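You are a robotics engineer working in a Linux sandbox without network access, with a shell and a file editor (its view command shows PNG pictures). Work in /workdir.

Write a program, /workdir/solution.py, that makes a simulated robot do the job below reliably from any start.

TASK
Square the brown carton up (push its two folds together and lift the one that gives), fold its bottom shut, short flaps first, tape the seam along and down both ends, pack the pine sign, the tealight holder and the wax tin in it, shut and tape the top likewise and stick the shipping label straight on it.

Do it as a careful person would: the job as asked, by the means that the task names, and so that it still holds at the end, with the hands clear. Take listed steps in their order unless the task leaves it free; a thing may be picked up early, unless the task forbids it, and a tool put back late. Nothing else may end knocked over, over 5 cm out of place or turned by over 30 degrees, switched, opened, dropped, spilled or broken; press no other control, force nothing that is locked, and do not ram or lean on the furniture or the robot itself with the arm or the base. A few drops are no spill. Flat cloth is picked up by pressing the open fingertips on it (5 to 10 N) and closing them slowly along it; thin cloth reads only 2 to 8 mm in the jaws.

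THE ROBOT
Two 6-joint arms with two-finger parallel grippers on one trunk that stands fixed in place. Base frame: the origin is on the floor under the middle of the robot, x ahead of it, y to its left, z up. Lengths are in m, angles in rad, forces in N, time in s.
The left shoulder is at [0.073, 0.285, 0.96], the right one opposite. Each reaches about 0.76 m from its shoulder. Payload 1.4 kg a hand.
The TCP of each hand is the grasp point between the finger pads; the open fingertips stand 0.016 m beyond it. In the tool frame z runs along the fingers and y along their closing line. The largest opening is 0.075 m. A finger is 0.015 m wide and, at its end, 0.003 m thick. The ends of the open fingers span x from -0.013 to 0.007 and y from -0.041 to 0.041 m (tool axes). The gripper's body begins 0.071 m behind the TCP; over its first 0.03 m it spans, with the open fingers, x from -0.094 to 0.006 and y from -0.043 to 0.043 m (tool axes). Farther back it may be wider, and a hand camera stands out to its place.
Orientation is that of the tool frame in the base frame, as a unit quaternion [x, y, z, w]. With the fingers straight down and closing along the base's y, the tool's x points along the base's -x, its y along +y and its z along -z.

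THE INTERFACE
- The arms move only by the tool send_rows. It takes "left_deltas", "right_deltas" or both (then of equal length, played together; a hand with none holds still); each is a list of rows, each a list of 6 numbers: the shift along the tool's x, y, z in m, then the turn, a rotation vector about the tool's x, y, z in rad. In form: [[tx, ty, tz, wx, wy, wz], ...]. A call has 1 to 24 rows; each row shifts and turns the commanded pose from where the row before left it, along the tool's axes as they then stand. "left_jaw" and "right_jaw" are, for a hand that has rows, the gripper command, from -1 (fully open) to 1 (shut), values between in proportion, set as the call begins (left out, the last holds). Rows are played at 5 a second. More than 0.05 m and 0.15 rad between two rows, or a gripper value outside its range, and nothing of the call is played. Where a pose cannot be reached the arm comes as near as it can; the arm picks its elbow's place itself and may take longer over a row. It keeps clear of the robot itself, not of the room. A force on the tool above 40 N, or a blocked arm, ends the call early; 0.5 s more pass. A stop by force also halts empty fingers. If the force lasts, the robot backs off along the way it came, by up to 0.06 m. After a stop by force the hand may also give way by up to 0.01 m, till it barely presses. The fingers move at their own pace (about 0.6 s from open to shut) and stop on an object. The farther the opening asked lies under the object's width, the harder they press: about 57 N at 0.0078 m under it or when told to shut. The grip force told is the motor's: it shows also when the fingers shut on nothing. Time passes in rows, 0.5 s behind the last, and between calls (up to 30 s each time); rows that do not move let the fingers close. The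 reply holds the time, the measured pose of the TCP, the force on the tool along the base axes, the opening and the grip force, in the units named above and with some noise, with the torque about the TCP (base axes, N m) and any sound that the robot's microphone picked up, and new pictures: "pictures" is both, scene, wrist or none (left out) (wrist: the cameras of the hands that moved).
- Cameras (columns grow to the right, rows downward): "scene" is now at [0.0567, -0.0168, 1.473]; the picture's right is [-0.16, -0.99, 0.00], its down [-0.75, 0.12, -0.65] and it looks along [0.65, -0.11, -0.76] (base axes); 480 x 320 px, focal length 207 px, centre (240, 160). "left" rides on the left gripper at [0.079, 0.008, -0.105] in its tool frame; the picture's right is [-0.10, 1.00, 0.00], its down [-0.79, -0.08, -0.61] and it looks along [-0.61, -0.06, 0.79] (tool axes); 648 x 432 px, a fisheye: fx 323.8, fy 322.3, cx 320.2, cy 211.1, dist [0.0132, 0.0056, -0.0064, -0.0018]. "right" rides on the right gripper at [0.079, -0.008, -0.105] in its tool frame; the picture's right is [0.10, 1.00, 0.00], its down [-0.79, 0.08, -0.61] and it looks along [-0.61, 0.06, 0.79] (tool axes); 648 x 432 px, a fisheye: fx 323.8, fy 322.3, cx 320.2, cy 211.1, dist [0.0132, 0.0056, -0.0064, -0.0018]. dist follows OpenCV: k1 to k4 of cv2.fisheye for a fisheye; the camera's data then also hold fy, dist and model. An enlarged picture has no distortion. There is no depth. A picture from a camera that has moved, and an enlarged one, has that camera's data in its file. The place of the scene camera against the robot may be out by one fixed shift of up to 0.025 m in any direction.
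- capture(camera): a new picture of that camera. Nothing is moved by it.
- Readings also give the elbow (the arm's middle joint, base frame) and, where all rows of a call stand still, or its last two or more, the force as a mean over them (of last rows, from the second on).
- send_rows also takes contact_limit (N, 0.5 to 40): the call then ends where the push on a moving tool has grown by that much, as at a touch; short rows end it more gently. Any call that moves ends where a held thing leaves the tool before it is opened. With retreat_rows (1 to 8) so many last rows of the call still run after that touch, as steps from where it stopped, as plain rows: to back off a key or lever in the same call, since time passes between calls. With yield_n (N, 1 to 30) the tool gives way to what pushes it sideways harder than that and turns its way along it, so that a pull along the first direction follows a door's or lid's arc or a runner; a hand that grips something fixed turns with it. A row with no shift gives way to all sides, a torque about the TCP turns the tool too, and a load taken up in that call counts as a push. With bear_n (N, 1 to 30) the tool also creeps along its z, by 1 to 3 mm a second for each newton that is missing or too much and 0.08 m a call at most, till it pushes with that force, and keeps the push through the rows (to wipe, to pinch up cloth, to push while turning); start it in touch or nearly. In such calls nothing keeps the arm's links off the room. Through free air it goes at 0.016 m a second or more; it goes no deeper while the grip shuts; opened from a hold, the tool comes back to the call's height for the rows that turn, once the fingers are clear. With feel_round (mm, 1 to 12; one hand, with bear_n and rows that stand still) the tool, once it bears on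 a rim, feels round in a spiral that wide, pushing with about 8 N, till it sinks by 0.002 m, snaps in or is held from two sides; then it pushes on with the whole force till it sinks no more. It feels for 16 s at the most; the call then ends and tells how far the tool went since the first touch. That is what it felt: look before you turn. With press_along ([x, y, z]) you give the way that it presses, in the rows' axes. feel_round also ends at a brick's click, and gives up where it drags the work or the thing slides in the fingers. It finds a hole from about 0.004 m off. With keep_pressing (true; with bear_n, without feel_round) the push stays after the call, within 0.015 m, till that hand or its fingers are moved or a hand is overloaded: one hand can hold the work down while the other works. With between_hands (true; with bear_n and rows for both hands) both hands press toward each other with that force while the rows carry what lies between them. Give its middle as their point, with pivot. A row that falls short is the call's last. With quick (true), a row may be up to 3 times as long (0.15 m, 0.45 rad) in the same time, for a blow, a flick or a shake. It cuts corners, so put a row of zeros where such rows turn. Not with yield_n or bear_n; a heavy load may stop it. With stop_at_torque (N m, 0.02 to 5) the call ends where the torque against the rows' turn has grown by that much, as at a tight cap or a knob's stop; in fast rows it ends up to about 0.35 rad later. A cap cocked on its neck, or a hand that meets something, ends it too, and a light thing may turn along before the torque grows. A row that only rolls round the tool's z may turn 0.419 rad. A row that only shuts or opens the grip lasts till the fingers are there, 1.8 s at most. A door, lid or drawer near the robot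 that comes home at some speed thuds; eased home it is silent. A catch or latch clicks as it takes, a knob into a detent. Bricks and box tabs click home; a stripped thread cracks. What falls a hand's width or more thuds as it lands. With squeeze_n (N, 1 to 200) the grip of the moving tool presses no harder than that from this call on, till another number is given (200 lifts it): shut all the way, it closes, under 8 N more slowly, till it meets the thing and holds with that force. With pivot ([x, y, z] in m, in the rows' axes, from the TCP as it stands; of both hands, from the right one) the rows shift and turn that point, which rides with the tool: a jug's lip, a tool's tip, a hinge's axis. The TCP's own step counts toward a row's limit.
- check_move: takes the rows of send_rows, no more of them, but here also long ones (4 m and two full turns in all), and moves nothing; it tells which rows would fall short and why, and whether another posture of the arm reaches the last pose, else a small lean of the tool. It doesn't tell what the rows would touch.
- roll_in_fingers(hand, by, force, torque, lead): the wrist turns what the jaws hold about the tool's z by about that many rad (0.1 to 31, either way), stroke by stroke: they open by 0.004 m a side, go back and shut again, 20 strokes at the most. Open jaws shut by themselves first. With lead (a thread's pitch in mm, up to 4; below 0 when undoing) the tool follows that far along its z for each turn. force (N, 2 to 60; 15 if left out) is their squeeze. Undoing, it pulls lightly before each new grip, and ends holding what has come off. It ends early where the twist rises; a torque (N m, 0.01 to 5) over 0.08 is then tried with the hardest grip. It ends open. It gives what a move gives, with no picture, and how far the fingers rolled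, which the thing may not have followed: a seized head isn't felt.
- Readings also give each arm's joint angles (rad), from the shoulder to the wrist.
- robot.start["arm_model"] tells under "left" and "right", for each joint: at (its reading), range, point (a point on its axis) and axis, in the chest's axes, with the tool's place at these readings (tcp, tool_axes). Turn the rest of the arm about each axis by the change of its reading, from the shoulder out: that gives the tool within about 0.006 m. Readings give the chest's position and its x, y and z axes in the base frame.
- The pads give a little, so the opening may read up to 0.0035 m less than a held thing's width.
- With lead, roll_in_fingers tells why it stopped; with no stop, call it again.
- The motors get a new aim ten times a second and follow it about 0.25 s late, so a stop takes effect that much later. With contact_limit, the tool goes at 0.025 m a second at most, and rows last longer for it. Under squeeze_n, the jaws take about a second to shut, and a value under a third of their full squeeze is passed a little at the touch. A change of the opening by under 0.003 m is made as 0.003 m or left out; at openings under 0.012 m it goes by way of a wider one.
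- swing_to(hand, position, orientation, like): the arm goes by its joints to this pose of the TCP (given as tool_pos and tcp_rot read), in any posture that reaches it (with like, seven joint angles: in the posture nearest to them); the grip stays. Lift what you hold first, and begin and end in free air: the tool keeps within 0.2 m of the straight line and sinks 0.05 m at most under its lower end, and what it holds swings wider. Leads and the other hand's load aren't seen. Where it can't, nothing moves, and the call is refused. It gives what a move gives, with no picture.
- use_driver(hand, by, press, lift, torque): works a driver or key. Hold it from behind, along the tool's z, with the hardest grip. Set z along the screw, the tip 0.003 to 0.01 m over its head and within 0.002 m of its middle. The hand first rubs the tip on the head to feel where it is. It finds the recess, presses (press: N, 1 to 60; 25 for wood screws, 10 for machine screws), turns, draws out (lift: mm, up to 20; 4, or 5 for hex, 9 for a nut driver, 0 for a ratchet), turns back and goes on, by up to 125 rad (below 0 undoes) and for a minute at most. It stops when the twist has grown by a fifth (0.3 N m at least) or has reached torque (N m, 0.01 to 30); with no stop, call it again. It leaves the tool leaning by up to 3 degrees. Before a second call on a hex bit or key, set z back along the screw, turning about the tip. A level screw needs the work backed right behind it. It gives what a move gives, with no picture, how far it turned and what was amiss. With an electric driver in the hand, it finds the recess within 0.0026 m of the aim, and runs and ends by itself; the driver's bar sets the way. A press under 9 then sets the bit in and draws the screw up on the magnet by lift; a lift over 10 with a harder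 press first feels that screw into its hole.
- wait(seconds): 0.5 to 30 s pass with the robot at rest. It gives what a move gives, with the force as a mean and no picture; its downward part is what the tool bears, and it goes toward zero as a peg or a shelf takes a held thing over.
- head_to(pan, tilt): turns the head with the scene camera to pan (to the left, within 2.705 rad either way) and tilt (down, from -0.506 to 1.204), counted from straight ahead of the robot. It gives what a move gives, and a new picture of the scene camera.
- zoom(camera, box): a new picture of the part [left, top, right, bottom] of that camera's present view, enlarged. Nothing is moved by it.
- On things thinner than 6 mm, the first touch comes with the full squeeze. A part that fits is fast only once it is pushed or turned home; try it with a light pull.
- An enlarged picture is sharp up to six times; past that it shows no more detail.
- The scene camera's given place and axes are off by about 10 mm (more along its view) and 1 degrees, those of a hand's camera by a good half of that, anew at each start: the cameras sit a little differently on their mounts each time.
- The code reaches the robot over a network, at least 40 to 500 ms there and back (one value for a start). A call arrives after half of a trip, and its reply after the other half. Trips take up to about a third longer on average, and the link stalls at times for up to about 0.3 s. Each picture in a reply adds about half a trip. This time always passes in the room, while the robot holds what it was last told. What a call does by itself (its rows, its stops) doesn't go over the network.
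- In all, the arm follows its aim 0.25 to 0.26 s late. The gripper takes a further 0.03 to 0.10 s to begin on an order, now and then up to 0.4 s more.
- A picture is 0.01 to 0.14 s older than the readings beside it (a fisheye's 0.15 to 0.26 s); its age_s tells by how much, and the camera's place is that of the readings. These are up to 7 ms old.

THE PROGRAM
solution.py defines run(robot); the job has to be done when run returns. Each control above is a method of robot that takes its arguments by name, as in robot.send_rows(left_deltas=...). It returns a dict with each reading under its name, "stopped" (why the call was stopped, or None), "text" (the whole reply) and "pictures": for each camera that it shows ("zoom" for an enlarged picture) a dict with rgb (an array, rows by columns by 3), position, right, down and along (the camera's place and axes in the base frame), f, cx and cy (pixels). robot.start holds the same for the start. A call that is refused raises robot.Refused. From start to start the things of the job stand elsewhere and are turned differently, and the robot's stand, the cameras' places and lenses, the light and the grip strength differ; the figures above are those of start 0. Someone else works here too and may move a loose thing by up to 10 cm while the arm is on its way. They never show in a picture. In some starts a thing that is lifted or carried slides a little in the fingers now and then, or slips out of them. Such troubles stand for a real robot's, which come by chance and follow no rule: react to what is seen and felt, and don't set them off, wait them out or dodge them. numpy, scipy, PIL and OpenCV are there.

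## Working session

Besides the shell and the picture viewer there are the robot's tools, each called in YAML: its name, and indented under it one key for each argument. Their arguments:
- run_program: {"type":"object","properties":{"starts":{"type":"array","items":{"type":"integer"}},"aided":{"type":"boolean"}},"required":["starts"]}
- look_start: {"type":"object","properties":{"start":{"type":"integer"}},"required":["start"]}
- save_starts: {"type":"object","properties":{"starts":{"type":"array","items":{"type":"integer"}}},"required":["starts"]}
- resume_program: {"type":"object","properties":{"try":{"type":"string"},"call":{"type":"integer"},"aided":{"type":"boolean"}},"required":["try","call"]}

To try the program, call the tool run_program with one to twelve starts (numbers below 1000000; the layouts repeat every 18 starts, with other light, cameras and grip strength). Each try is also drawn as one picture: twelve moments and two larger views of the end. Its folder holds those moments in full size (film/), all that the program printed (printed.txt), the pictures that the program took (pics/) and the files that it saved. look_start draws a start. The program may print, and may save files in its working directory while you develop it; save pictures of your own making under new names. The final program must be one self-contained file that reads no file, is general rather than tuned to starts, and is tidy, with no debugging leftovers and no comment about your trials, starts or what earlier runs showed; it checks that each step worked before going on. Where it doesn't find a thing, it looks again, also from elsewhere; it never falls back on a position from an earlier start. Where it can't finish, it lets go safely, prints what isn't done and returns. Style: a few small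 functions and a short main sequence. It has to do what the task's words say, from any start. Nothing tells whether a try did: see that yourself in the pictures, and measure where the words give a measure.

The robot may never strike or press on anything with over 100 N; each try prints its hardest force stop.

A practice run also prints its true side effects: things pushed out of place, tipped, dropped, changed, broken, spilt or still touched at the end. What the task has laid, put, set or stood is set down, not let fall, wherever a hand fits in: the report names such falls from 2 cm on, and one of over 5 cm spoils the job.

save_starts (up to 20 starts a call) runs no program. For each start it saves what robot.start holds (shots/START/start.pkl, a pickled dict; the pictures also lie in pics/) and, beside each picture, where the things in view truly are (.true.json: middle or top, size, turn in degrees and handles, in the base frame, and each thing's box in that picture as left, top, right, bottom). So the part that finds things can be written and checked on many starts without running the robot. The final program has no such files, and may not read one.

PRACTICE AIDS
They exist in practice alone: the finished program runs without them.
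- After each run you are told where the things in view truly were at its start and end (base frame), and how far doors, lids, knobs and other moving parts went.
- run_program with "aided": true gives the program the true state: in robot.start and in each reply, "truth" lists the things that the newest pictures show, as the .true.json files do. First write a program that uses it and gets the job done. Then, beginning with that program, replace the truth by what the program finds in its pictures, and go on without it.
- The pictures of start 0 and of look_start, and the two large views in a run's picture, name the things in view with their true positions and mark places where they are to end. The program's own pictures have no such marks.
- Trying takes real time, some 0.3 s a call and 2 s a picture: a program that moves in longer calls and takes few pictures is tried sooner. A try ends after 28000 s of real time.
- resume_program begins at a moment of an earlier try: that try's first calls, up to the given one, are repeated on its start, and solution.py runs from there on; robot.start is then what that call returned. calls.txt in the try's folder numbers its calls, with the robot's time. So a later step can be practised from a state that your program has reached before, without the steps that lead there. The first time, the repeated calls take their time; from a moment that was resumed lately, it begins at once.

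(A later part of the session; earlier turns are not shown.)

run_program:
  starts: [0,4,7,10,14,16,15,6]
  aided: true

```text
start 0: the program ran to its end; ended at 479 s after 274 calls; force stops 0; side effects: none; picture: runs/155_start0/film.png
truly, at the start (base frame, m): pine sign middle [0.582, -0.487, 0.764], turned -94.0 degrees; brown carton inside top [0.386, -0.092, 0.818], turned -93.0 degrees; tealight holder middle [0.458, -0.525, 0.775], turned -100.0 degrees; wax tin middle [0.468, -0.427, 0.769], turned -96.0 degrees; shipping label middle [0.628, 0.351, 0.83], turned -87.0 degrees; brown carton left bottom flap middle [0.347, -0.06, 0.748], turned to 0.0 degrees (shut 90.0, open 0.0); brown carton front bottom flap middle [0.341, -0.09, 0.742], turned to 0.0 degrees (shut 90.0, open 0.0); brown carton left wall middle [0.432, -0.064, 0.748], turned to 2.0 degrees (shut 90.0, open 0.0); brown carton back bottom flap middle [0.334, -0.239, 0.751], turned to 0.0 degrees (shut 90.0, open 0.0); brown carton left top flap middle [0.516, -0.068, 0.748], turned to 0.0 degrees (shut 90.0, open 0.0); brown carton right bottom flap middle [0.337, -0.27, 0.744], turned to -0.0 degrees (shut 90.0, open 0.0); brown carton front top flap middle [0.519, -0.098, 0.742], turned to 0.0 degrees (shut 90.0, open 0.0); brown carton back wall middle [0.423, -0.244, 0.751], turned to 178.0 degrees (shut 90.0, open 0.0); red work board middle [0.513, -0.48, 0.747], turned -96.0 degrees; brown carton back top flap middle [0.512, -0.248, 0.751], turned to 0.0 degrees (shut 90.0, open 0.0); red tape gun middle [0.562, 0.208, 0.784], turned 3.0 degrees
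truly, at the end (base frame, m): brown carton middle [0.297, 0.051, 0.866], turned -117.0 degrees; pine sign middle [0.582, -0.487, 0.764], turned -94.0 degrees; brown carton inside top [0.366, 0.016, 0.911], turned -117.0 degrees; tealight holder middle [0.458, -0.525, 0.775], turned -100.0 degrees; wax tin middle [0.468, -0.427, 0.769], turned -96.0 degrees; shipping label middle [0.628, 0.351, 0.83], turned -87.0 degrees; brown carton front bottom flap middle [0.323, 0.038, 0.943], turned to 48.0 degrees (shut 90.0, open 0.0); brown carton back bottom flap middle [0.406, -0.011, 0.943], turned to 48.2 degrees (shut 90.0, open 0.0); brown carton left bottom flap middle [0.394, 0.075, 0.911], turned to 92.7 degrees (shut 90.0, open 0.0); brown carton right bottom flap middle [0.334, -0.049, 0.909], turned to 96.8 degrees (shut 90.0, open 0.0); brown carton back wall middle [0.431, -0.024, 0.866], turned to 92.5 degrees (shut 90.0, open 0.0); brown carton left wall middle [0.413, 0.108, 0.866], turned to 87.5 degrees (shut 90.0, open 0.0); brown carton right wall middle [0.315, -0.082, 0.866], turned to 87.5 degrees (shut 90.0, open 0.0); brown carton front top flap middle [0.298, 0.051, 0.778], turned to 1.9 degrees (shut 90.0, open 0.0); brown carton back top flap middle [0.43, -0.024, 0.778], turned to 2.0 degrees (shut 90.0, open 0.0); brown carton left top flap middle [0.413, 0.108, 0.782], turned to 1.0 degrees (shut 90.0, open 0.0)
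truly, parts that move: brown carton left bottom flap turns from 90 (shut) to 0 (open) degrees: 0 at the start, -43.9 to 172 on the way, 92.7 at the end; brown carton front bottom flap turns from 90 (shut) to 0 (open) degrees: 0 at the start, -4.3 to 90.4 on the way, 48 at the end; brown carton left wall turns from 90 (shut) to 0 (open) degrees: 2 at the start, 2 to 135 on the way, 87.5 at the end; brown carton back bottom flap turns from 90 (shut) to 0 (open) degrees: 0 at the start, -12.1 to 90.5 on the way, 48.2 at the end; brown carton left top flap turns from 90 (shut) to 0 (open) degrees: 0 at the start, 0 to 1.1 on the way, 1 at the end; brown carton right bottom flap turns from 90 (shut) to 0 (open) degrees: -0 at the start, -43.7 to 172 on the way, 96.8 at the end; brown carton front top flap turns from 90 (shut) to 0 (open) degrees: 0 at the start, -0.4 to 10.3 on the way, 1.9 at the end; brown carton back wall turns from 90 (shut) to 0 (open) degrees: 178 at the start, 45 to 178 on the way, 92.5 at the end
#272 T seal>shut_long_flaps: the long flaps are not creased
 Pose(arms.where(hand, TIP), arms.reading(hand)[1]) for hand in SIDE})
    ~~~~~~~~~^^^^^^^^^^^^^^^^^^^^^^^^^^^^^^^^^^^^^^^^^^^^^^^^^^^^^^^^^^^^^^^^^^^^^^^^^^^^^^^^^^^^^^^^^^^^^^^^^^^^^^^^^
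  File "solution.py", line 2217, in move
    else: traced_move(s,name,*a,**k)
          ~~~~~~~~~~~^^^^^^^^^^^^^^^
  File "solution.py", line 2219, in traced_move
    _move(s,*a,**k)
    ~~~~~^^^^^^^^^^
  File "solution.py", line 293, in move
    jaws = {hand: of_hand(opening, hand) for hand in ways if opening is not None}
                  ~~~~~~~^^^^^^^^^^^^^^^
  File "solution.py", line 237, in of_hand
    return value[hand] if isinstance(value, dict) else value
           ~~~~~^^^^^^
KeyError: 'left'

start 4: the program ran to its end; ended at 1282 s after 597 calls; force stops 0; side effects: none; picture: runs/155_start4/film.png
truly, at the start (base frame, m): pine sign middle [0.517, -0.491, 0.764], turned -33.0 degrees; brown carton inside top [0.453, -0.12, 0.818], turned -94.0 degrees; tealight holder middle [0.49, -0.618, 0.775], turned -39.0 degrees; wax tin middle [0.409, -0.562, 0.769], turned -35.0 degrees; shipping label middle [0.588, 0.34, 0.83], turned -95.0 degrees; brown carton left bottom flap middle [0.415, -0.087, 0.748], turned to 0.0 degrees (shut 90.0, open 0.0); brown carton front bottom flap middle [0.409, -0.117, 0.742], turned to 0.0 degrees (shut 90.0, open 0.0); brown carton left wall middle [0.499, -0.093, 0.748], turned to 2.0 degrees (shut 90.0, open 0.0); brown carton back bottom flap middle [0.399, -0.266, 0.751], turned to 0.0 degrees (shut 90.0, open 0.0); red work board middle [0.477, -0.548, 0.747], turned -35.0 degrees; brown carton right bottom flap middle [0.4, -0.297, 0.744], turned to -0.0 degrees (shut 90.0, open 0.0); brown carton left top flap middle [0.584, -0.099, 0.748], turned to 0.0 degrees (shut 90.0, open 0.0); brown carton back wall middle [0.487, -0.272, 0.751], turned to 178.0 degrees (shut 90.0, open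 0.0); red tape gun middle [0.504, 0.207, 0.784], turned -5.0 degrees; black work board middle [0.516, 0.274, 0.747], turned -95.0 degrees
truly, at the end (base frame, m): brown carton middle [0.509, -0.023, 0.792], turned -101.0 degrees; shipping label middle [0.409, -0.025, 0.845], turned 168.0 degrees; red work board middle [0.477, -0.548, 0.747], turned -35.0 degrees
truly, parts that move: brown carton left bottom flap turns from 90 (shut) to 0 (open) degrees: 0 at the start, -43.8 to 172 on the way, 89.7 at the end; brown carton front bottom flap turns from 90 (shut) to 0 (open) degrees: 0 at the start, -0.1 to 90.4 on the way, 90 at the end; brown carton left wall turns from 90 (shut) to 0 (open) degrees: 2 at the start, 2 to 135 on the way, 87.5 at the end; brown carton back bottom flap turns from 90 (shut) to 0 (open) degrees: 0 at the start, -13.7 to 90.4 on the way, 90 at the end; brown carton right bottom flap turns from 90 (shut) to 0 (open) degrees: -0 at the start, -44 to 172 on the way, 89.7 at the end; brown carton left top flap turns from 90 (shut) to 0 (open) degrees: 0 at the start, -70.1 to 172 on the way, 93.7 at the end; brown carton back wall turns from 90 (shut) to 0 (open) degrees: 178 at the start, 45 to 178 on the way, 92.5 at the end; brown carton front top flap turns from 90 (shut) to 0 (open) degrees: 0 at the start, -2.3 to 90.4 on the way, 90.4 at the end
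DONE to step 15 #596

start 7: the program ran to its end; ended at 478 s after 269 calls; force stops 0; side effects: tape gun is still touched; order carton back bottom is still touched; picture: runs/155_start7/film.png
truly, at the start (base frame, m): pine sign middle [0.495, -0.566, 0.764], turned 175.0 degrees; brown carton inside top [0.409, -0.025, 0.818], turned -86.0 degrees; tealight holder middle [0.461, -0.44, 0.775], turned 169.0 degrees; wax tin middle [0.558, -0.453, 0.769], turned 173.0 degrees; shipping label middle [0.563, 0.333, 0.83], turned -93.0 degrees; brown carton left bottom flap middle [0.367, 0.003, 0.748], turned to 0.0 degrees (shut 90.0, open 0.0); brown carton front bottom flap middle [0.365, -0.028, 0.742], turned to 0.0 degrees (shut 90.0, open 0.0); brown carton left wall middle [0.452, 0.008, 0.748], turned to 2.0 degrees (shut 90.0, open 0.0); red tape gun middle [0.484, 0.197, 0.784], turned -3.0 degrees; brown carton back bottom flap middle [0.375, -0.177, 0.751], turned to 0.0 degrees (shut 90.0, open 0.0); brown carton left top flap middle [0.537, 0.014, 0.748], turned to 0.0 degrees (shut 90.0, open 0.0); brown carton front top flap middle [0.543, -0.016, 0.742], turned to 0.0 degrees (shut 90.0, open 0.0); brown carton right bottom flap middle [0.381, -0.207, 0.744], turned to -0.0 degrees (shut 90.0, open 0.0); brown carton back wall middle [0.464, -0.171, 0.751], turned to 178.0 degrees (shut 90.0, open 0.0); black work board middle [0.494, 0.264, 0.747], turned -93.0 degrees; red work board middle [0.504, -0.496, 0.747], turned 173.0 degrees
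truly, at the end (base frame, m): brown carton middle [0.337, 0.01, 0.867], turned -119.0 degrees; pine sign middle [0.495, -0.566, 0.764], turned 175.0 degrees; brown carton inside top [0.404, -0.028, 0.911], turned -119.0 degrees; tealight holder middle [0.461, -0.44, 0.775], turned 169.0 degrees; wax tin middle [0.558, -0.453, 0.769], turned 173.0 degrees; shipping label middle [0.563, 0.333, 0.83], turned -93.0 degrees; brown carton back bottom flap middle [0.435, -0.052, 0.917], turned to 90.3 degrees (shut 90.0, open 0.0); brown carton right bottom flap middle [0.371, -0.092, 0.911], turned to 93.9 degrees (shut 90.0, open 0.0); red tape gun middle [0.313, -0.183, 1.076], turned -119.0 degrees; brown carton back wall middle [0.468, -0.071, 0.866], turned to 92.6 degrees (shut 90.0, open 0.0); brown carton right wall middle [0.351, -0.124, 0.866], turned to 87.4 degrees (shut 90.0, open 0.0); brown carton front bottom flap middle [0.371, -0.009, 0.917], turned to 90.3 degrees (shut 90.0, open 0.0); brown carton left bottom flap middle [0.435, 0.03, 0.911], turned to 92.7 degrees (shut 90.0, open 0.0); brown carton back top flap middle [0.467, -0.07, 0.778], turned to 1.4 degrees (shut 90.0, open 0.0); brown carton right top flap middle [0.351, -0.124, 0.781], turned to 0.1 degrees (shut 90.0, open 0.0); brown carton left wall middle [0.455, 0.063, 0.867], turned to 87.4 degrees (shut 90.0, open 0.0)
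truly, parts that move: brown carton left bottom flap turns from 90 (shut) to 0 (open) degrees: 0 at the start, -43.9 to 172 on the way, 92.7 at the end; brown carton front bottom flap turns from 90 (shut) to 0 (open) degrees: 0 at the start, 0 to 90.4 on the way, 90.3 at the end; brown carton left wall turns from 90 (shut) to 0 (open) degrees: 2 at the start, 2 to 135 on the way, 87.4 at the end; brown carton back bottom flap turns from 90 (shut) to 0 (open) degrees: 0 at the start, -10.4 to 90.4 on the way, 90.3 at the end; brown carton left top flap turns from 90 (shut) to 0 (open) degrees: 0 at the start, 0 to 0 on the way, -0 at the end; brown carton front top flap turns from 90 (shut) to 0 (open) degrees: 0 at the start, -1.5 to 1.3 on the way, -0.4 at the end; brown carton right bottom flap turns from 90 (shut) to 0 (open) degrees: -0 at the start, -43.3 to 172 on the way, 93.9 at the end; brown carton back wall turns from 90 (shut) to 0 (open) degrees: 178 at the start, 45 to 178 on the way, 92.6 at the end
#267 T seal>run_strip>roll>play: the arm was stopped: out of reach
 Pose(arms.where(hand, TIP), arms.reading(hand)[1]) for hand in SIDE})
    ~~~~~~~~~^^^^^^^^^^^^^^^^^^^^^^^^^^^^^^^^^^^^^^^^^^^^^^^^^^^^^^^^^^^^^^^^^^^^^^^^^^^^^^^^^^^^^^^^^^^^^^^^^^^^^^^^^
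  File "solution.py", line 2217, in move
    else: traced_move(s,name,*a,**k)
          ~~~~~~~~~~~^^^^^^^^^^^^^^^
  File "solution.py", line 2219, in traced_move
    _move(s,*a,**k)
    ~~~~~^^^^^^^^^^
  File "solution.py", line 293, in move
    jaws = {hand: of_hand(opening, hand) for hand in ways if opening is not None}
                  ~~~~~~~^^^^^^^^^^^^^^^
  File "solution.py", line 237, in of_hand
    return value[hand] if isinstance(value, dict) else value
           ~~~~~^^^^^^
KeyError: 'left'

start 10: the program ran to its end; ended at 631 s after 332 calls; force stops 0; side effects: none; picture: runs/155_start10/film.png
truly, at the start (base frame, m): pine sign middle [0.325, -0.369, 0.764], turned 123.0 degrees; brown carton inside top [0.357, 0.189, 0.818], turned -96.0 degrees; tealight holder middle [0.402, -0.265, 0.775], turned 117.0 degrees; wax tin middle [0.452, -0.349, 0.769], turned 121.0 degrees; shipping label middle [0.493, 0.548, 0.83], turned -93.0 degrees; brown carton left bottom flap middle [0.32, 0.223, 0.748], turned to 0.0 degrees (shut 90.0, open 0.0); brown carton left wall middle [0.405, 0.214, 0.748], turned to 2.0 degrees (shut 90.0, open 0.0); brown carton front bottom flap middle [0.313, 0.194, 0.742], turned to 0.0 degrees (shut 90.0, open 0.0); brown carton left top flap middle [0.489, 0.205, 0.748], turned to 0.0 degrees (shut 90.0, open 0.0); red tape gun middle [0.414, 0.412, 0.784], turned -3.0 degrees; brown carton front top flap middle [0.49, 0.175, 0.742], turned to 0.0 degrees (shut 90.0, open 0.0); brown carton back bottom flap middle [0.297, 0.045, 0.751], turned to 0.0 degrees (shut 90.0, open 0.0); brown carton back wall middle [0.386, 0.035, 0.751], turned to 178.0 degrees (shut 90.0, open 0.0); brown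 carton back top flap middle [0.474, 0.026, 0.751], turned to 0.0 degrees (shut 90.0, open 0.0); black work board middle [0.424, 0.48, 0.747], turned -93.0 degrees; carton leaflet middle [0.643, 0.098, 0.873], turned -90.0 degrees
truly, at the end (base frame, m): brown carton middle [0.396, 0.022, 0.895], turned -70.0 degrees; pine sign middle [0.325, -0.369, 0.764], turned 123.0 degrees; tealight holder middle [0.402, -0.265, 0.775], turned 117.0 degrees; wax tin middle [0.452, -0.349, 0.769], turned 121.0 degrees; shipping label middle [0.493, 0.548, 0.83], turned -93.0 degrees; brown carton front top flap middle [0.313, -0.009, 0.895], turned to 0.8 degrees (shut 90.0, open 0.0); brown carton left wall middle [0.36, 0.119, 0.818], turned to 87.5 degrees (shut 90.0, open 0.0); brown carton front bottom flap middle [0.443, 0.039, 0.857], turned to 90.4 degrees (shut 90.0, open 0.0); brown carton right top flap middle [0.354, -0.11, 0.819], turned to 0.0 degrees (shut 90.0, open 0.0); brown carton left bottom flap middle [0.416, 0.099, 0.82], turned to 92.7 degrees (shut 90.0, open 0.0); brown carton right wall middle [0.434, -0.081, 0.818], turned to 87.5 degrees (shut 90.0, open 0.0); brown carton left top flap middle [0.281, 0.09, 0.818], turned to 0.2 degrees (shut 90.0, open 0.0); brown carton right bottom flap middle [0.462, -0.03, 0.817], turned to 93.9 degrees (shut 90.0, open 0.0); brown carton back bottom flap middle [0.446, 0.034, 0.78], turned to 90.3 degrees (shut 90.0, open 0.0); brown carton back top flap middle [0.315, -0.014, 0.742], turned to 1.0 degrees (shut 90.0, open 0.0); brown carton back wall middle [0.398, 0.016, 0.742], turned to 92.5 degrees (shut 90.0, open 0.0)
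truly, parts that move: brown carton left bottom flap turns from 90 (shut) to 0 (open) degrees: 0 at the start, -44 to 172 on the way, 92.7 at the end; brown carton left wall turns from 90 (shut) to 0 (open) degrees: 2 at the start, 2 to 135 on the way, 87.5 at the end; brown carton front bottom flap turns from 90 (shut) to 0 (open) degrees: 0 at the start, -1.4 to 90.4 on the way, 90.4 at the end; brown carton left top flap turns from 90 (shut) to 0 (open) degrees: 0 at the start, 0 to 0.3 on the way, 0.2 at the end; brown carton front top flap turns from 90 (shut) to 0 (open) degrees: 0 at the start, -0.8 to 4.3 on the way, 0.8 at the end; brown carton back bottom flap turns from 90 (shut) to 0 (open) degrees: 0 at the start, -6.6 to 90.5 on the way, 90.3 at the end; brown carton back wall turns from 90 (shut) to 0 (open) degrees: 178 at the start, 45 to 178 on the way, 92.5 at the end; brown carton back top flap turns from 90 (shut) to 0 (open) degrees: 0 at the start, 0 to 2.8 on the way, 1 at the end
#330 T turn_to>lay_down: the carton has slipped from between the hands
 Pose(arms.where(hand, TIP), arms.reading(hand)[1]) for hand in SIDE})
    ~~~~~~~~~^^^^^^^^^^^^^^^^^^^^^^^^^^^^^^^^^^^^^^^^^^^^^^^^^^^^^^^^^^^^^^^^^^^^^^^^^^^^^^^^^^^^^^^^^^^^^^^^^^^^^^^^^
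  File "solution.py", line 2217, in move
    else: traced_move(s,name,*a,**k)
          ~~~~~~~~~~~^^^^^^^^^^^^^^^
  File "solution.py", line 2219, in traced_move
    _move(s,*a,**k)
    ~~~~~^^^^^^^^^^
  File "solution.py", line 293, in move
    jaws = {hand: of_hand(opening, hand) for hand in ways if opening is not None}
                  ~~~~~~~^^^^^^^^^^^^^^^
  File "solution.py", line 237, in of_hand
    return value[hand] if isinstance(value, dict) else value
           ~~~~~^^^^^^
KeyError: 'left'

start 14: the program ran to its end; ended at 638 s after 321 calls; force stops 0; side effects: none; picture: runs/155_start14/film.png
truly, at the start (base frame, m): pine sign middle [0.267, -0.421, 0.764], turned 57.0 degrees; brown carton inside top [0.285, -0.005, 0.818], turned -90.0 degrees; tealight holder middle [0.394, -0.45, 0.775], turned 51.0 degrees; wax tin middle [0.337, -0.53, 0.769], turned 55.0 degrees; shipping label middle [0.405, 0.357, 0.83], turned -90.0 degrees; brown carton left bottom flap middle [0.245, 0.025, 0.748], turned to 0.0 degrees (shut 90.0, open 0.0); brown carton left wall middle [0.33, 0.025, 0.748], turned to 2.0 degrees (shut 90.0, open 0.0); brown carton front bottom flap middle [0.241, -0.005, 0.742], turned to 0.0 degrees (shut 90.0, open 0.0); brown carton left top flap middle [0.415, 0.025, 0.748], turned to 0.0 degrees (shut 90.0, open 0.0); brown carton front top flap middle [0.419, -0.005, 0.742], turned to 0.0 degrees (shut 90.0, open 0.0); brown carton right bottom flap middle [0.245, -0.185, 0.744], turned to -0.0 degrees (shut 90.0, open 0.0); brown carton back bottom flap middle [0.241, -0.155, 0.751], turned to 0.0 degrees (shut 90.0, open 0.0); red tape gun middle [0.333, 0.217, 0.784], turned 0.0 degrees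; brown carton back wall middle [0.33, -0.155, 0.751], turned to 178.0 degrees (shut 90.0, open 0.0); red work board middle [0.324, -0.462, 0.747], turned 55.0 degrees; brown carton back top flap middle [0.419, -0.155, 0.751], turned to 0.0 degrees (shut 90.0, open 0.0)
truly, at the end (base frame, m): brown carton middle [0.384, -0.061, 0.895], turned -84.0 degrees; pine sign middle [0.267, -0.421, 0.764], turned 57.0 degrees; tealight holder middle [0.394, -0.45, 0.775], turned 51.0 degrees; wax tin middle [0.337, -0.53, 0.769], turned 55.0 degrees; shipping label middle [0.405, 0.357, 0.83], turned -90.0 degrees; brown carton front top flap middle [0.295, -0.07, 0.896], turned to -0.2 degrees (shut 90.0, open 0.0); brown carton right top flap middle [0.31, -0.177, 0.819], turned to 0.0 degrees (shut 90.0, open 0.0); brown carton right wall middle [0.395, -0.168, 0.819], turned to 89.2 degrees (shut 90.0, open 0.0); brown carton left wall middle [0.373, 0.045, 0.818], turned to 89.2 degrees (shut 90.0, open 0.0); brown carton front bottom flap middle [0.434, -0.055, 0.857], turned to 90.5 degrees (shut 90.0, open 0.0); brown carton left top flap middle [0.288, 0.036, 0.818], turned to -0.0 degrees (shut 90.0, open 0.0); brown carton left bottom flap middle [0.42, 0.012, 0.819], turned to 94.1 degrees (shut 90.0, open 0.0); brown carton back bottom flap middle [0.434, -0.057, 0.78], turned to 90.4 degrees (shut 90.0, open 0.0); brown carton back top flap middle [0.296, -0.072, 0.743], turned to 1.2 degrees (shut 90.0, open 0.0); brown carton back wall middle [0.384, -0.062, 0.742], turned to 90.8 degrees (shut 90.0, open 0.0); carton leaflet middle [0.602, -0.081, 0.873], turned -90.0 degrees
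truly, parts that move: brown carton left bottom flap turns from 90 (shut) to 0 (open) degrees: 0 at the start, -44.1 to 170.4 on the way, 94.1 at the end; brown carton left wall turns from 90 (shut) to 0 (open) degrees: 2 at the start, 2 to 135 on the way, 89.2 at the end; brown carton front bottom flap turns from 90 (shut) to 0 (open) degrees: 0 at the start, -2.9 to 90.9 on the way, 90.5 at the end; brown carton left top flap turns from 90 (shut) to 0 (open) degrees: 0 at the start, 0 to 0 on the way, -0 at the end; brown carton front top flap turns from 90 (shut) to 0 (open) degrees: 0 at the start, -0.4 to 4.1 on the way, -0.2 at the end; brown carton right bottom flap turns from 90 (shut) to 0 (open) degrees: -0 at the start, -44 to 172 on the way, 95.9 at the end; brown carton back bottom flap turns from 90 (shut) to 0 (open) degrees: 0 at the start, -6.9 to 90.7 on the way, 90.4 at the end; brown carton back wall turns from 90 (shut) to 0 (open) degrees: 178 at the start, 45 to 178 on the way, 90.8 at the end
#319 T turn_to>lay_down: the carton has slipped from between the hands
 Pose(arms.where(hand, TIP), arms.reading(hand)[1]) for hand in SIDE})
    ~~~~~~~~~^^^^^^^^^^^^^^^^^^^^^^^^^^^^^^^^^^^^^^^^^^^^^^^^^^^^^^^^^^^^^^^^^^^^^^^^^^^^^^^^^^^^^^^^^^^^^^^^^^^^^^^^^
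  File "solution.py", line 2217, in move
    else: traced_move(s,name,*a,**k)
          ~~~~~~~~~~~^^^^^^^^^^^^^^^
  File "solution.py", line 2219, in traced_move
    _move(s,*a,**k)
    ~~~~~^^^^^^^^^^
  File "solution.py", line 293, in move
    jaws = {hand: of_hand(opening, hand) for hand in ways if opening is not None}
                  ~~~~~~~^^^^^^^^^^^^^^^
  File "solution.py", line 237, in of_hand
    return value[hand] if isinstance(value, dict) else value
           ~~~~~^^^^^^
KeyError: 'left'

start 16: the program ran to its end; ended at 1238 s after 622 calls; force stops 0; side effects: none; picture: runs/155_start16/film.png
truly, at the start (base frame, m): pine sign middle [0.4, -0.382, 0.764], turned 99.0 degrees; brown carton inside top [0.244, 0.075, 0.818], turned -77.0 degrees; tealight holder middle [0.512, -0.317, 0.775], turned 93.0 degrees; wax tin middle [0.525, -0.415, 0.769], turned 97.0 degrees; shipping label middle [0.441, 0.447, 0.83], turned -85.0 degrees; brown carton left wall middle [0.28, 0.115, 0.748], turned to 2.0 degrees (shut 90.0, open 0.0); brown carton left top flap middle [0.363, 0.134, 0.748], turned to 0.0 degrees (shut 90.0, open 0.0); brown carton front top flap middle [0.374, 0.106, 0.742], turned to 0.0 degrees (shut 90.0, open 0.0); brown carton left bottom flap middle [0.197, 0.095, 0.748], turned to 0.0 degrees (shut 90.0, open 0.0); brown carton front bottom flap middle [0.201, 0.065, 0.742], turned to 0.0 degrees (shut 90.0, open 0.0); brown carton back wall middle [0.322, -0.06, 0.751], turned to 178.0 degrees (shut 90.0, open 0.0); brown carton back top flap middle [0.408, -0.04, 0.751], turned to 0.0 degrees (shut 90.0, open 0.0); brown carton back bottom flap middle [0.235, -0.081, 0.751], turned to 0.0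 degrees (shut 90.0, open 0.0); red tape gun middle [0.382, 0.302, 0.784], turned 5.0 degrees; carton leaflet middle [0.578, -0.021, 0.873], turned -90.0 degrees; black work board middle [0.382, 0.37, 0.747], turned -85.0 degrees
truly, at the end (base frame, m): brown carton middle [0.404, 0.001, 0.792], turned -120.0 degrees; shipping label middle [0.303, 0.031, 0.845], turned 149.0 degrees; black work board middle [0.383, 0.37, 0.747], turned -85.0 degrees; red tape gun middle [0.376, 0.299, 0.784], turned 6.0 degrees; red work board middle [0.469, -0.373, 0.747], turned 97.0 degrees
truly, parts that move: brown carton left wall turns from 90 (shut) to 0 (open) degrees: 2 at the start, 2 to 135 on the way, 87.5 at the end; brown carton left top flap turns from 90 (shut) to 0 (open) degrees: 0 at the start, -69.7 to 167.3 on the way, 90.7 at the end; brown carton front top flap turns from 90 (shut) to 0 (open) degrees: 0 at the start, -2.7 to 90.4 on the way, 90.4 at the end; brown carton left bottom flap turns from 90 (shut) to 0 (open) degrees: 0 at the start, -44.1 to 172 on the way, 89.7 at the end; brown carton front bottom flap turns from 90 (shut) to 0 (open) degrees: 0 at the start, 0 to 90.4 on the way, 90 at the end; brown carton back wall turns from 90 (shut) to 0 (open) degrees: 178 at the start, 45 to 178 on the way, 92.5 at the end; brown carton back top flap turns from 90 (shut) to 0 (open) degrees: 0 at the start, -1.2 to 90.5 on the way, 90.3 at the end; brown carton back bottom flap turns from 90 (shut) to 0 (open) degrees: 0 at the start, -5.4 to 90.3 on the way, 90 at the end
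DONE to step 15 #621

start 15: the program ran to its end; ended at 320 s after 140 calls; force stops 1, the hardest at 40 N; side effects: order carton back is still touched; order carton left is still touched; picture: runs/155_start15/film.png
truly, at the start (base frame, m): pine sign middle [0.346, -0.431, 0.764], turned 2.0 degrees; brown carton inside top [0.26, -0.012, 0.818], turned -92.0 degrees; tealight holder middle [0.395, -0.552, 0.775], turned -4.0 degrees; wax tin middle [0.297, -0.551, 0.769], turned 0.0 degrees; shipping label middle [0.419, 0.342, 0.83], turned -89.0 degrees; brown carton left wall middle [0.306, 0.016, 0.748], turned to 2.0 degrees (shut 90.0, open 0.0); brown carton left bottom flap middle [0.221, 0.019, 0.748], turned to 0.0 degrees (shut 90.0, open 0.0); brown carton front bottom flap middle [0.216, -0.01, 0.742], turned to 0.0 degrees (shut 90.0, open 0.0); brown carton left top flap middle [0.391, 0.013, 0.748], turned to 0.0 degrees (shut 90.0, open 0.0); brown carton front top flap middle [0.394, -0.017, 0.742], turned to 0.0 degrees (shut 90.0, open 0.0); brown carton back wall middle [0.299, -0.164, 0.751], turned to 178.0 degrees (shut 90.0, open 0.0); brown carton back bottom flap middle [0.211, -0.16, 0.751], turned to 0.0 degrees (shut 90.0, open 0.0); brown carton right wall middle [0.298, -0.194, 0.744], turned to 2.0 degrees (shut 90.0, open 0.0); brown carton back top flap middle [0.388, -0.167, 0.751], turned to 0.0 degrees (shut 90.0, open 0.0); brown carton right bottom flap middle [0.213, -0.191, 0.744], turned to -0.0 degrees (shut 90.0, open 0.0); red tape gun middle [0.351, 0.2, 0.784], turned 1.0 degrees
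truly, at the end (base frame, m): brown carton middle [0.31, -0.029, 0.747], turned -96.0 degrees; pine sign middle [0.346, -0.431, 0.764], turned 2.0 degrees; brown carton inside top [0.266, -0.021, 0.823], turned -96.0 degrees; tealight holder middle [0.395, -0.552, 0.775], turned -4.0 degrees; shipping label middle [0.42, 0.342, 0.83], turned -89.0 degrees; brown carton left wall middle [0.317, 0.03, 0.804], turned to 49.0 degrees (shut 90.0, open 0.0); brown carton right wall middle [0.294, -0.181, 0.811], turned to 49.0 degrees (shut 90.0, open 0.0); brown carton left bottom flap middle [0.232, 0.04, 0.804], turned to 0.0 degrees (shut 90.0, open 0.0); brown carton right bottom flap middle [0.209, -0.172, 0.811], turned to -0.0 degrees (shut 90.0, open 0.0); brown carton back wall middle [0.3, -0.121, 0.868], turned to 131.0 degrees (shut 90.0, open 0.0); brown carton left top flap middle [0.401, 0.021, 0.804], turned to 0.0 degrees (shut 90.0, open 0.0); brown carton front bottom flap middle [0.222, -0.02, 0.747], turned to 0.2 degrees (shut 90.0, open 0.0); brown carton right top flap middle [0.378, -0.19, 0.811], turned to -0.0 degrees (shut 90.0, open 0.0); brown carton back bottom flap middle [0.212, -0.112, 0.868], turned to 0.0 degrees (shut 90.0, open 0.0); brown carton front top flap middle [0.399, -0.039, 0.747], turned to 0.1 degrees (shut 90.0, open 0.0); brown carton back top flap middle [0.389, -0.131, 0.868], turned to 0.0 degrees (shut 90.0, open 0.0)
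truly, parts that move: brown carton left wall turns from 90 (shut) to 0 (open) degrees: 2 at the start, 2 to 64 on the way, 49 at the end; brown carton left bottom flap turns from 90 (shut) to 0 (open) degrees: 0 at the start, 0 to 0 on the way, 0 at the end; brown carton front bottom flap turns from 90 (shut) to 0 (open) degrees: 0 at the start, 0 to 0.2 on the way, 0.2 at the end; brown carton left top flap turns from 90 (shut) to 0 (open) degrees: 0 at the start, 0 to 0 on the way, 0 at the end; brown carton front top flap turns from 90 (shut) to 0 (open) degrees: 0 at the start, 0 to 0.1 on the way, 0.1 at the end; brown carton back wall turns from 90 (shut) to 0 (open) degrees: 178 at the start, 116 to 178 on the way, 131 at the end; brown carton back bottom flap turns from 90 (shut) to 0 (open) degrees: 0 at the start, 0 to 0 on the way, 0 at the end; brown carton right wall turns from 90 (shut) to 0 (open) degrees: 2 at the start, 2 to 49 on the way, 49 at the end
#138 T square_up>push_folds>push>play: the arm was stopped: stopped in row 10 (left hand): the force on the tool passed its limit at 40 N (the readin
 Pose(arms.where(hand, TIP), arms.reading(hand)[1]) for hand in SIDE})
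    ~~~~~~~~~^^^^^^^^^^^^^^^^^^^^^^^^^^^^^^^^^^^^^^^^^^^^^^^^^^^^^^^^^^^^^^^^^^^^^^^^^^^^^^^^^^^^^^^^^^^^^^^^^^^^^^^^^
  File "solution.py", line 2217, in move
    else: traced_move(s,name,*a,**k)
          ~~~~~~~~~~~^^^^^^^^^^^^^^^
  File "solution.py", line 2219, in traced_move
    _move(s,*a,**k)
    ~~~~~^^^^^^^^^^
  File "solution.py", line 293, in move
    jaws = {hand: of_hand(opening, hand) for hand in ways if opening is not None}
                  ~~~~~~~^^^^^^^^^^^^^^^
  File "solution.py", line 237, in of_hand
    return value[hand] if isinstance(value, dict) else value
           ~~~~~^^^^^^
KeyError: 'left'

start 6: the program ran to its end; ended at 1291 s after 591 calls; force stops 0; side effects: wax tin was let fall 2 cm into its place; picture: runs/155_start6/film.png
truly, at the start (base frame, m): pine sign middle [0.513, -0.523, 0.764], turned -168.0 degrees; brown carton inside top [0.466, 0.028, 0.818], turned -107.0 degrees; tealight holder middle [0.442, -0.414, 0.775], turned -174.0 degrees; wax tin middle [0.538, -0.396, 0.769], turned -170.0 degrees; shipping label middle [0.646, 0.452, 0.83], turned -87.0 degrees; brown carton left bottom flap middle [0.436, 0.069, 0.748], turned to 0.0 degrees (shut 90.0, open 0.0); brown carton front bottom flap middle [0.424, 0.041, 0.742], turned to 0.0 degrees (shut 90.0, open 0.0); brown carton back bottom flap middle [0.38, -0.102, 0.751], turned to 0.0 degrees (shut 90.0, open 0.0); brown carton left wall middle [0.518, 0.044, 0.748], turned to 2.0 degrees (shut 90.0, open 0.0); brown carton back wall middle [0.464, -0.128, 0.751], turned to 178.0 degrees (shut 90.0, open 0.0); brown carton left top flap middle [0.599, 0.019, 0.748], turned to 0.0 degrees (shut 90.0, open 0.0); brown carton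 back top flap middle [0.549, -0.154, 0.751], turned to 0.0 degrees (shut 90.0, open 0.0); brown carton front top flap middle [0.594, -0.011, 0.742], turned to 0.0 degrees (shut 90.0, open 0.0); red tape gun middle [0.582, 0.309, 0.784], turned 3.0 degrees; black work board middle [0.585, 0.377, 0.747], turned -87.0 degrees; red work board middle [0.5, -0.454, 0.747], turned -170.0 degrees
truly, at the end (base frame, m): brown carton middle [0.473, 0.019, 0.792], turned -97.0 degrees; shipping label middle [0.364, 0.025, 0.845], turned 171.0 degrees; red work board middle [0.5, -0.454, 0.747], turned -170.0 degrees
truly, parts that move: brown carton left bottom flap turns from 90 (shut) to 0 (open) degrees: 0 at the start, -43.8 to 168.8 on the way, 89.8 at the end; brown carton front bottom flap turns from 90 (shut) to 0 (open) degrees: 0 at the start, -2.3 to 90.7 on the way, 90.1 at the end; brown carton back bottom flap turns from 90 (shut) to 0 (open) degrees: 0 at the start, -9.2 to 90.6 on the way, 90.1 at the end; brown carton left wall turns from 90 (shut) to 0 (open) degrees: 2 at the start, 2 to 135 on the way, 90.5 at the end; brown carton back wall turns from 90 (shut) to 0 (open) degrees: 178 at the start, 45 to 178 on the way, 89.5 at the end; brown carton left top flap turns from 90 (shut) to 0 (open) degrees: 0 at the start, -69.1 to 172 on the way, 95.6 at the end; brown carton back top flap turns from 90 (shut) to 0 (open) degrees: 0 at the start, -0.7 to 91.1 on the way, 90.5 at the end; brown carton front top flap turns from 90 (shut) to 0 (open) degrees: 0 at the start, -7.8 to 90.9 on the way, 90.7 at the end
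DONE to step 15 #590
```

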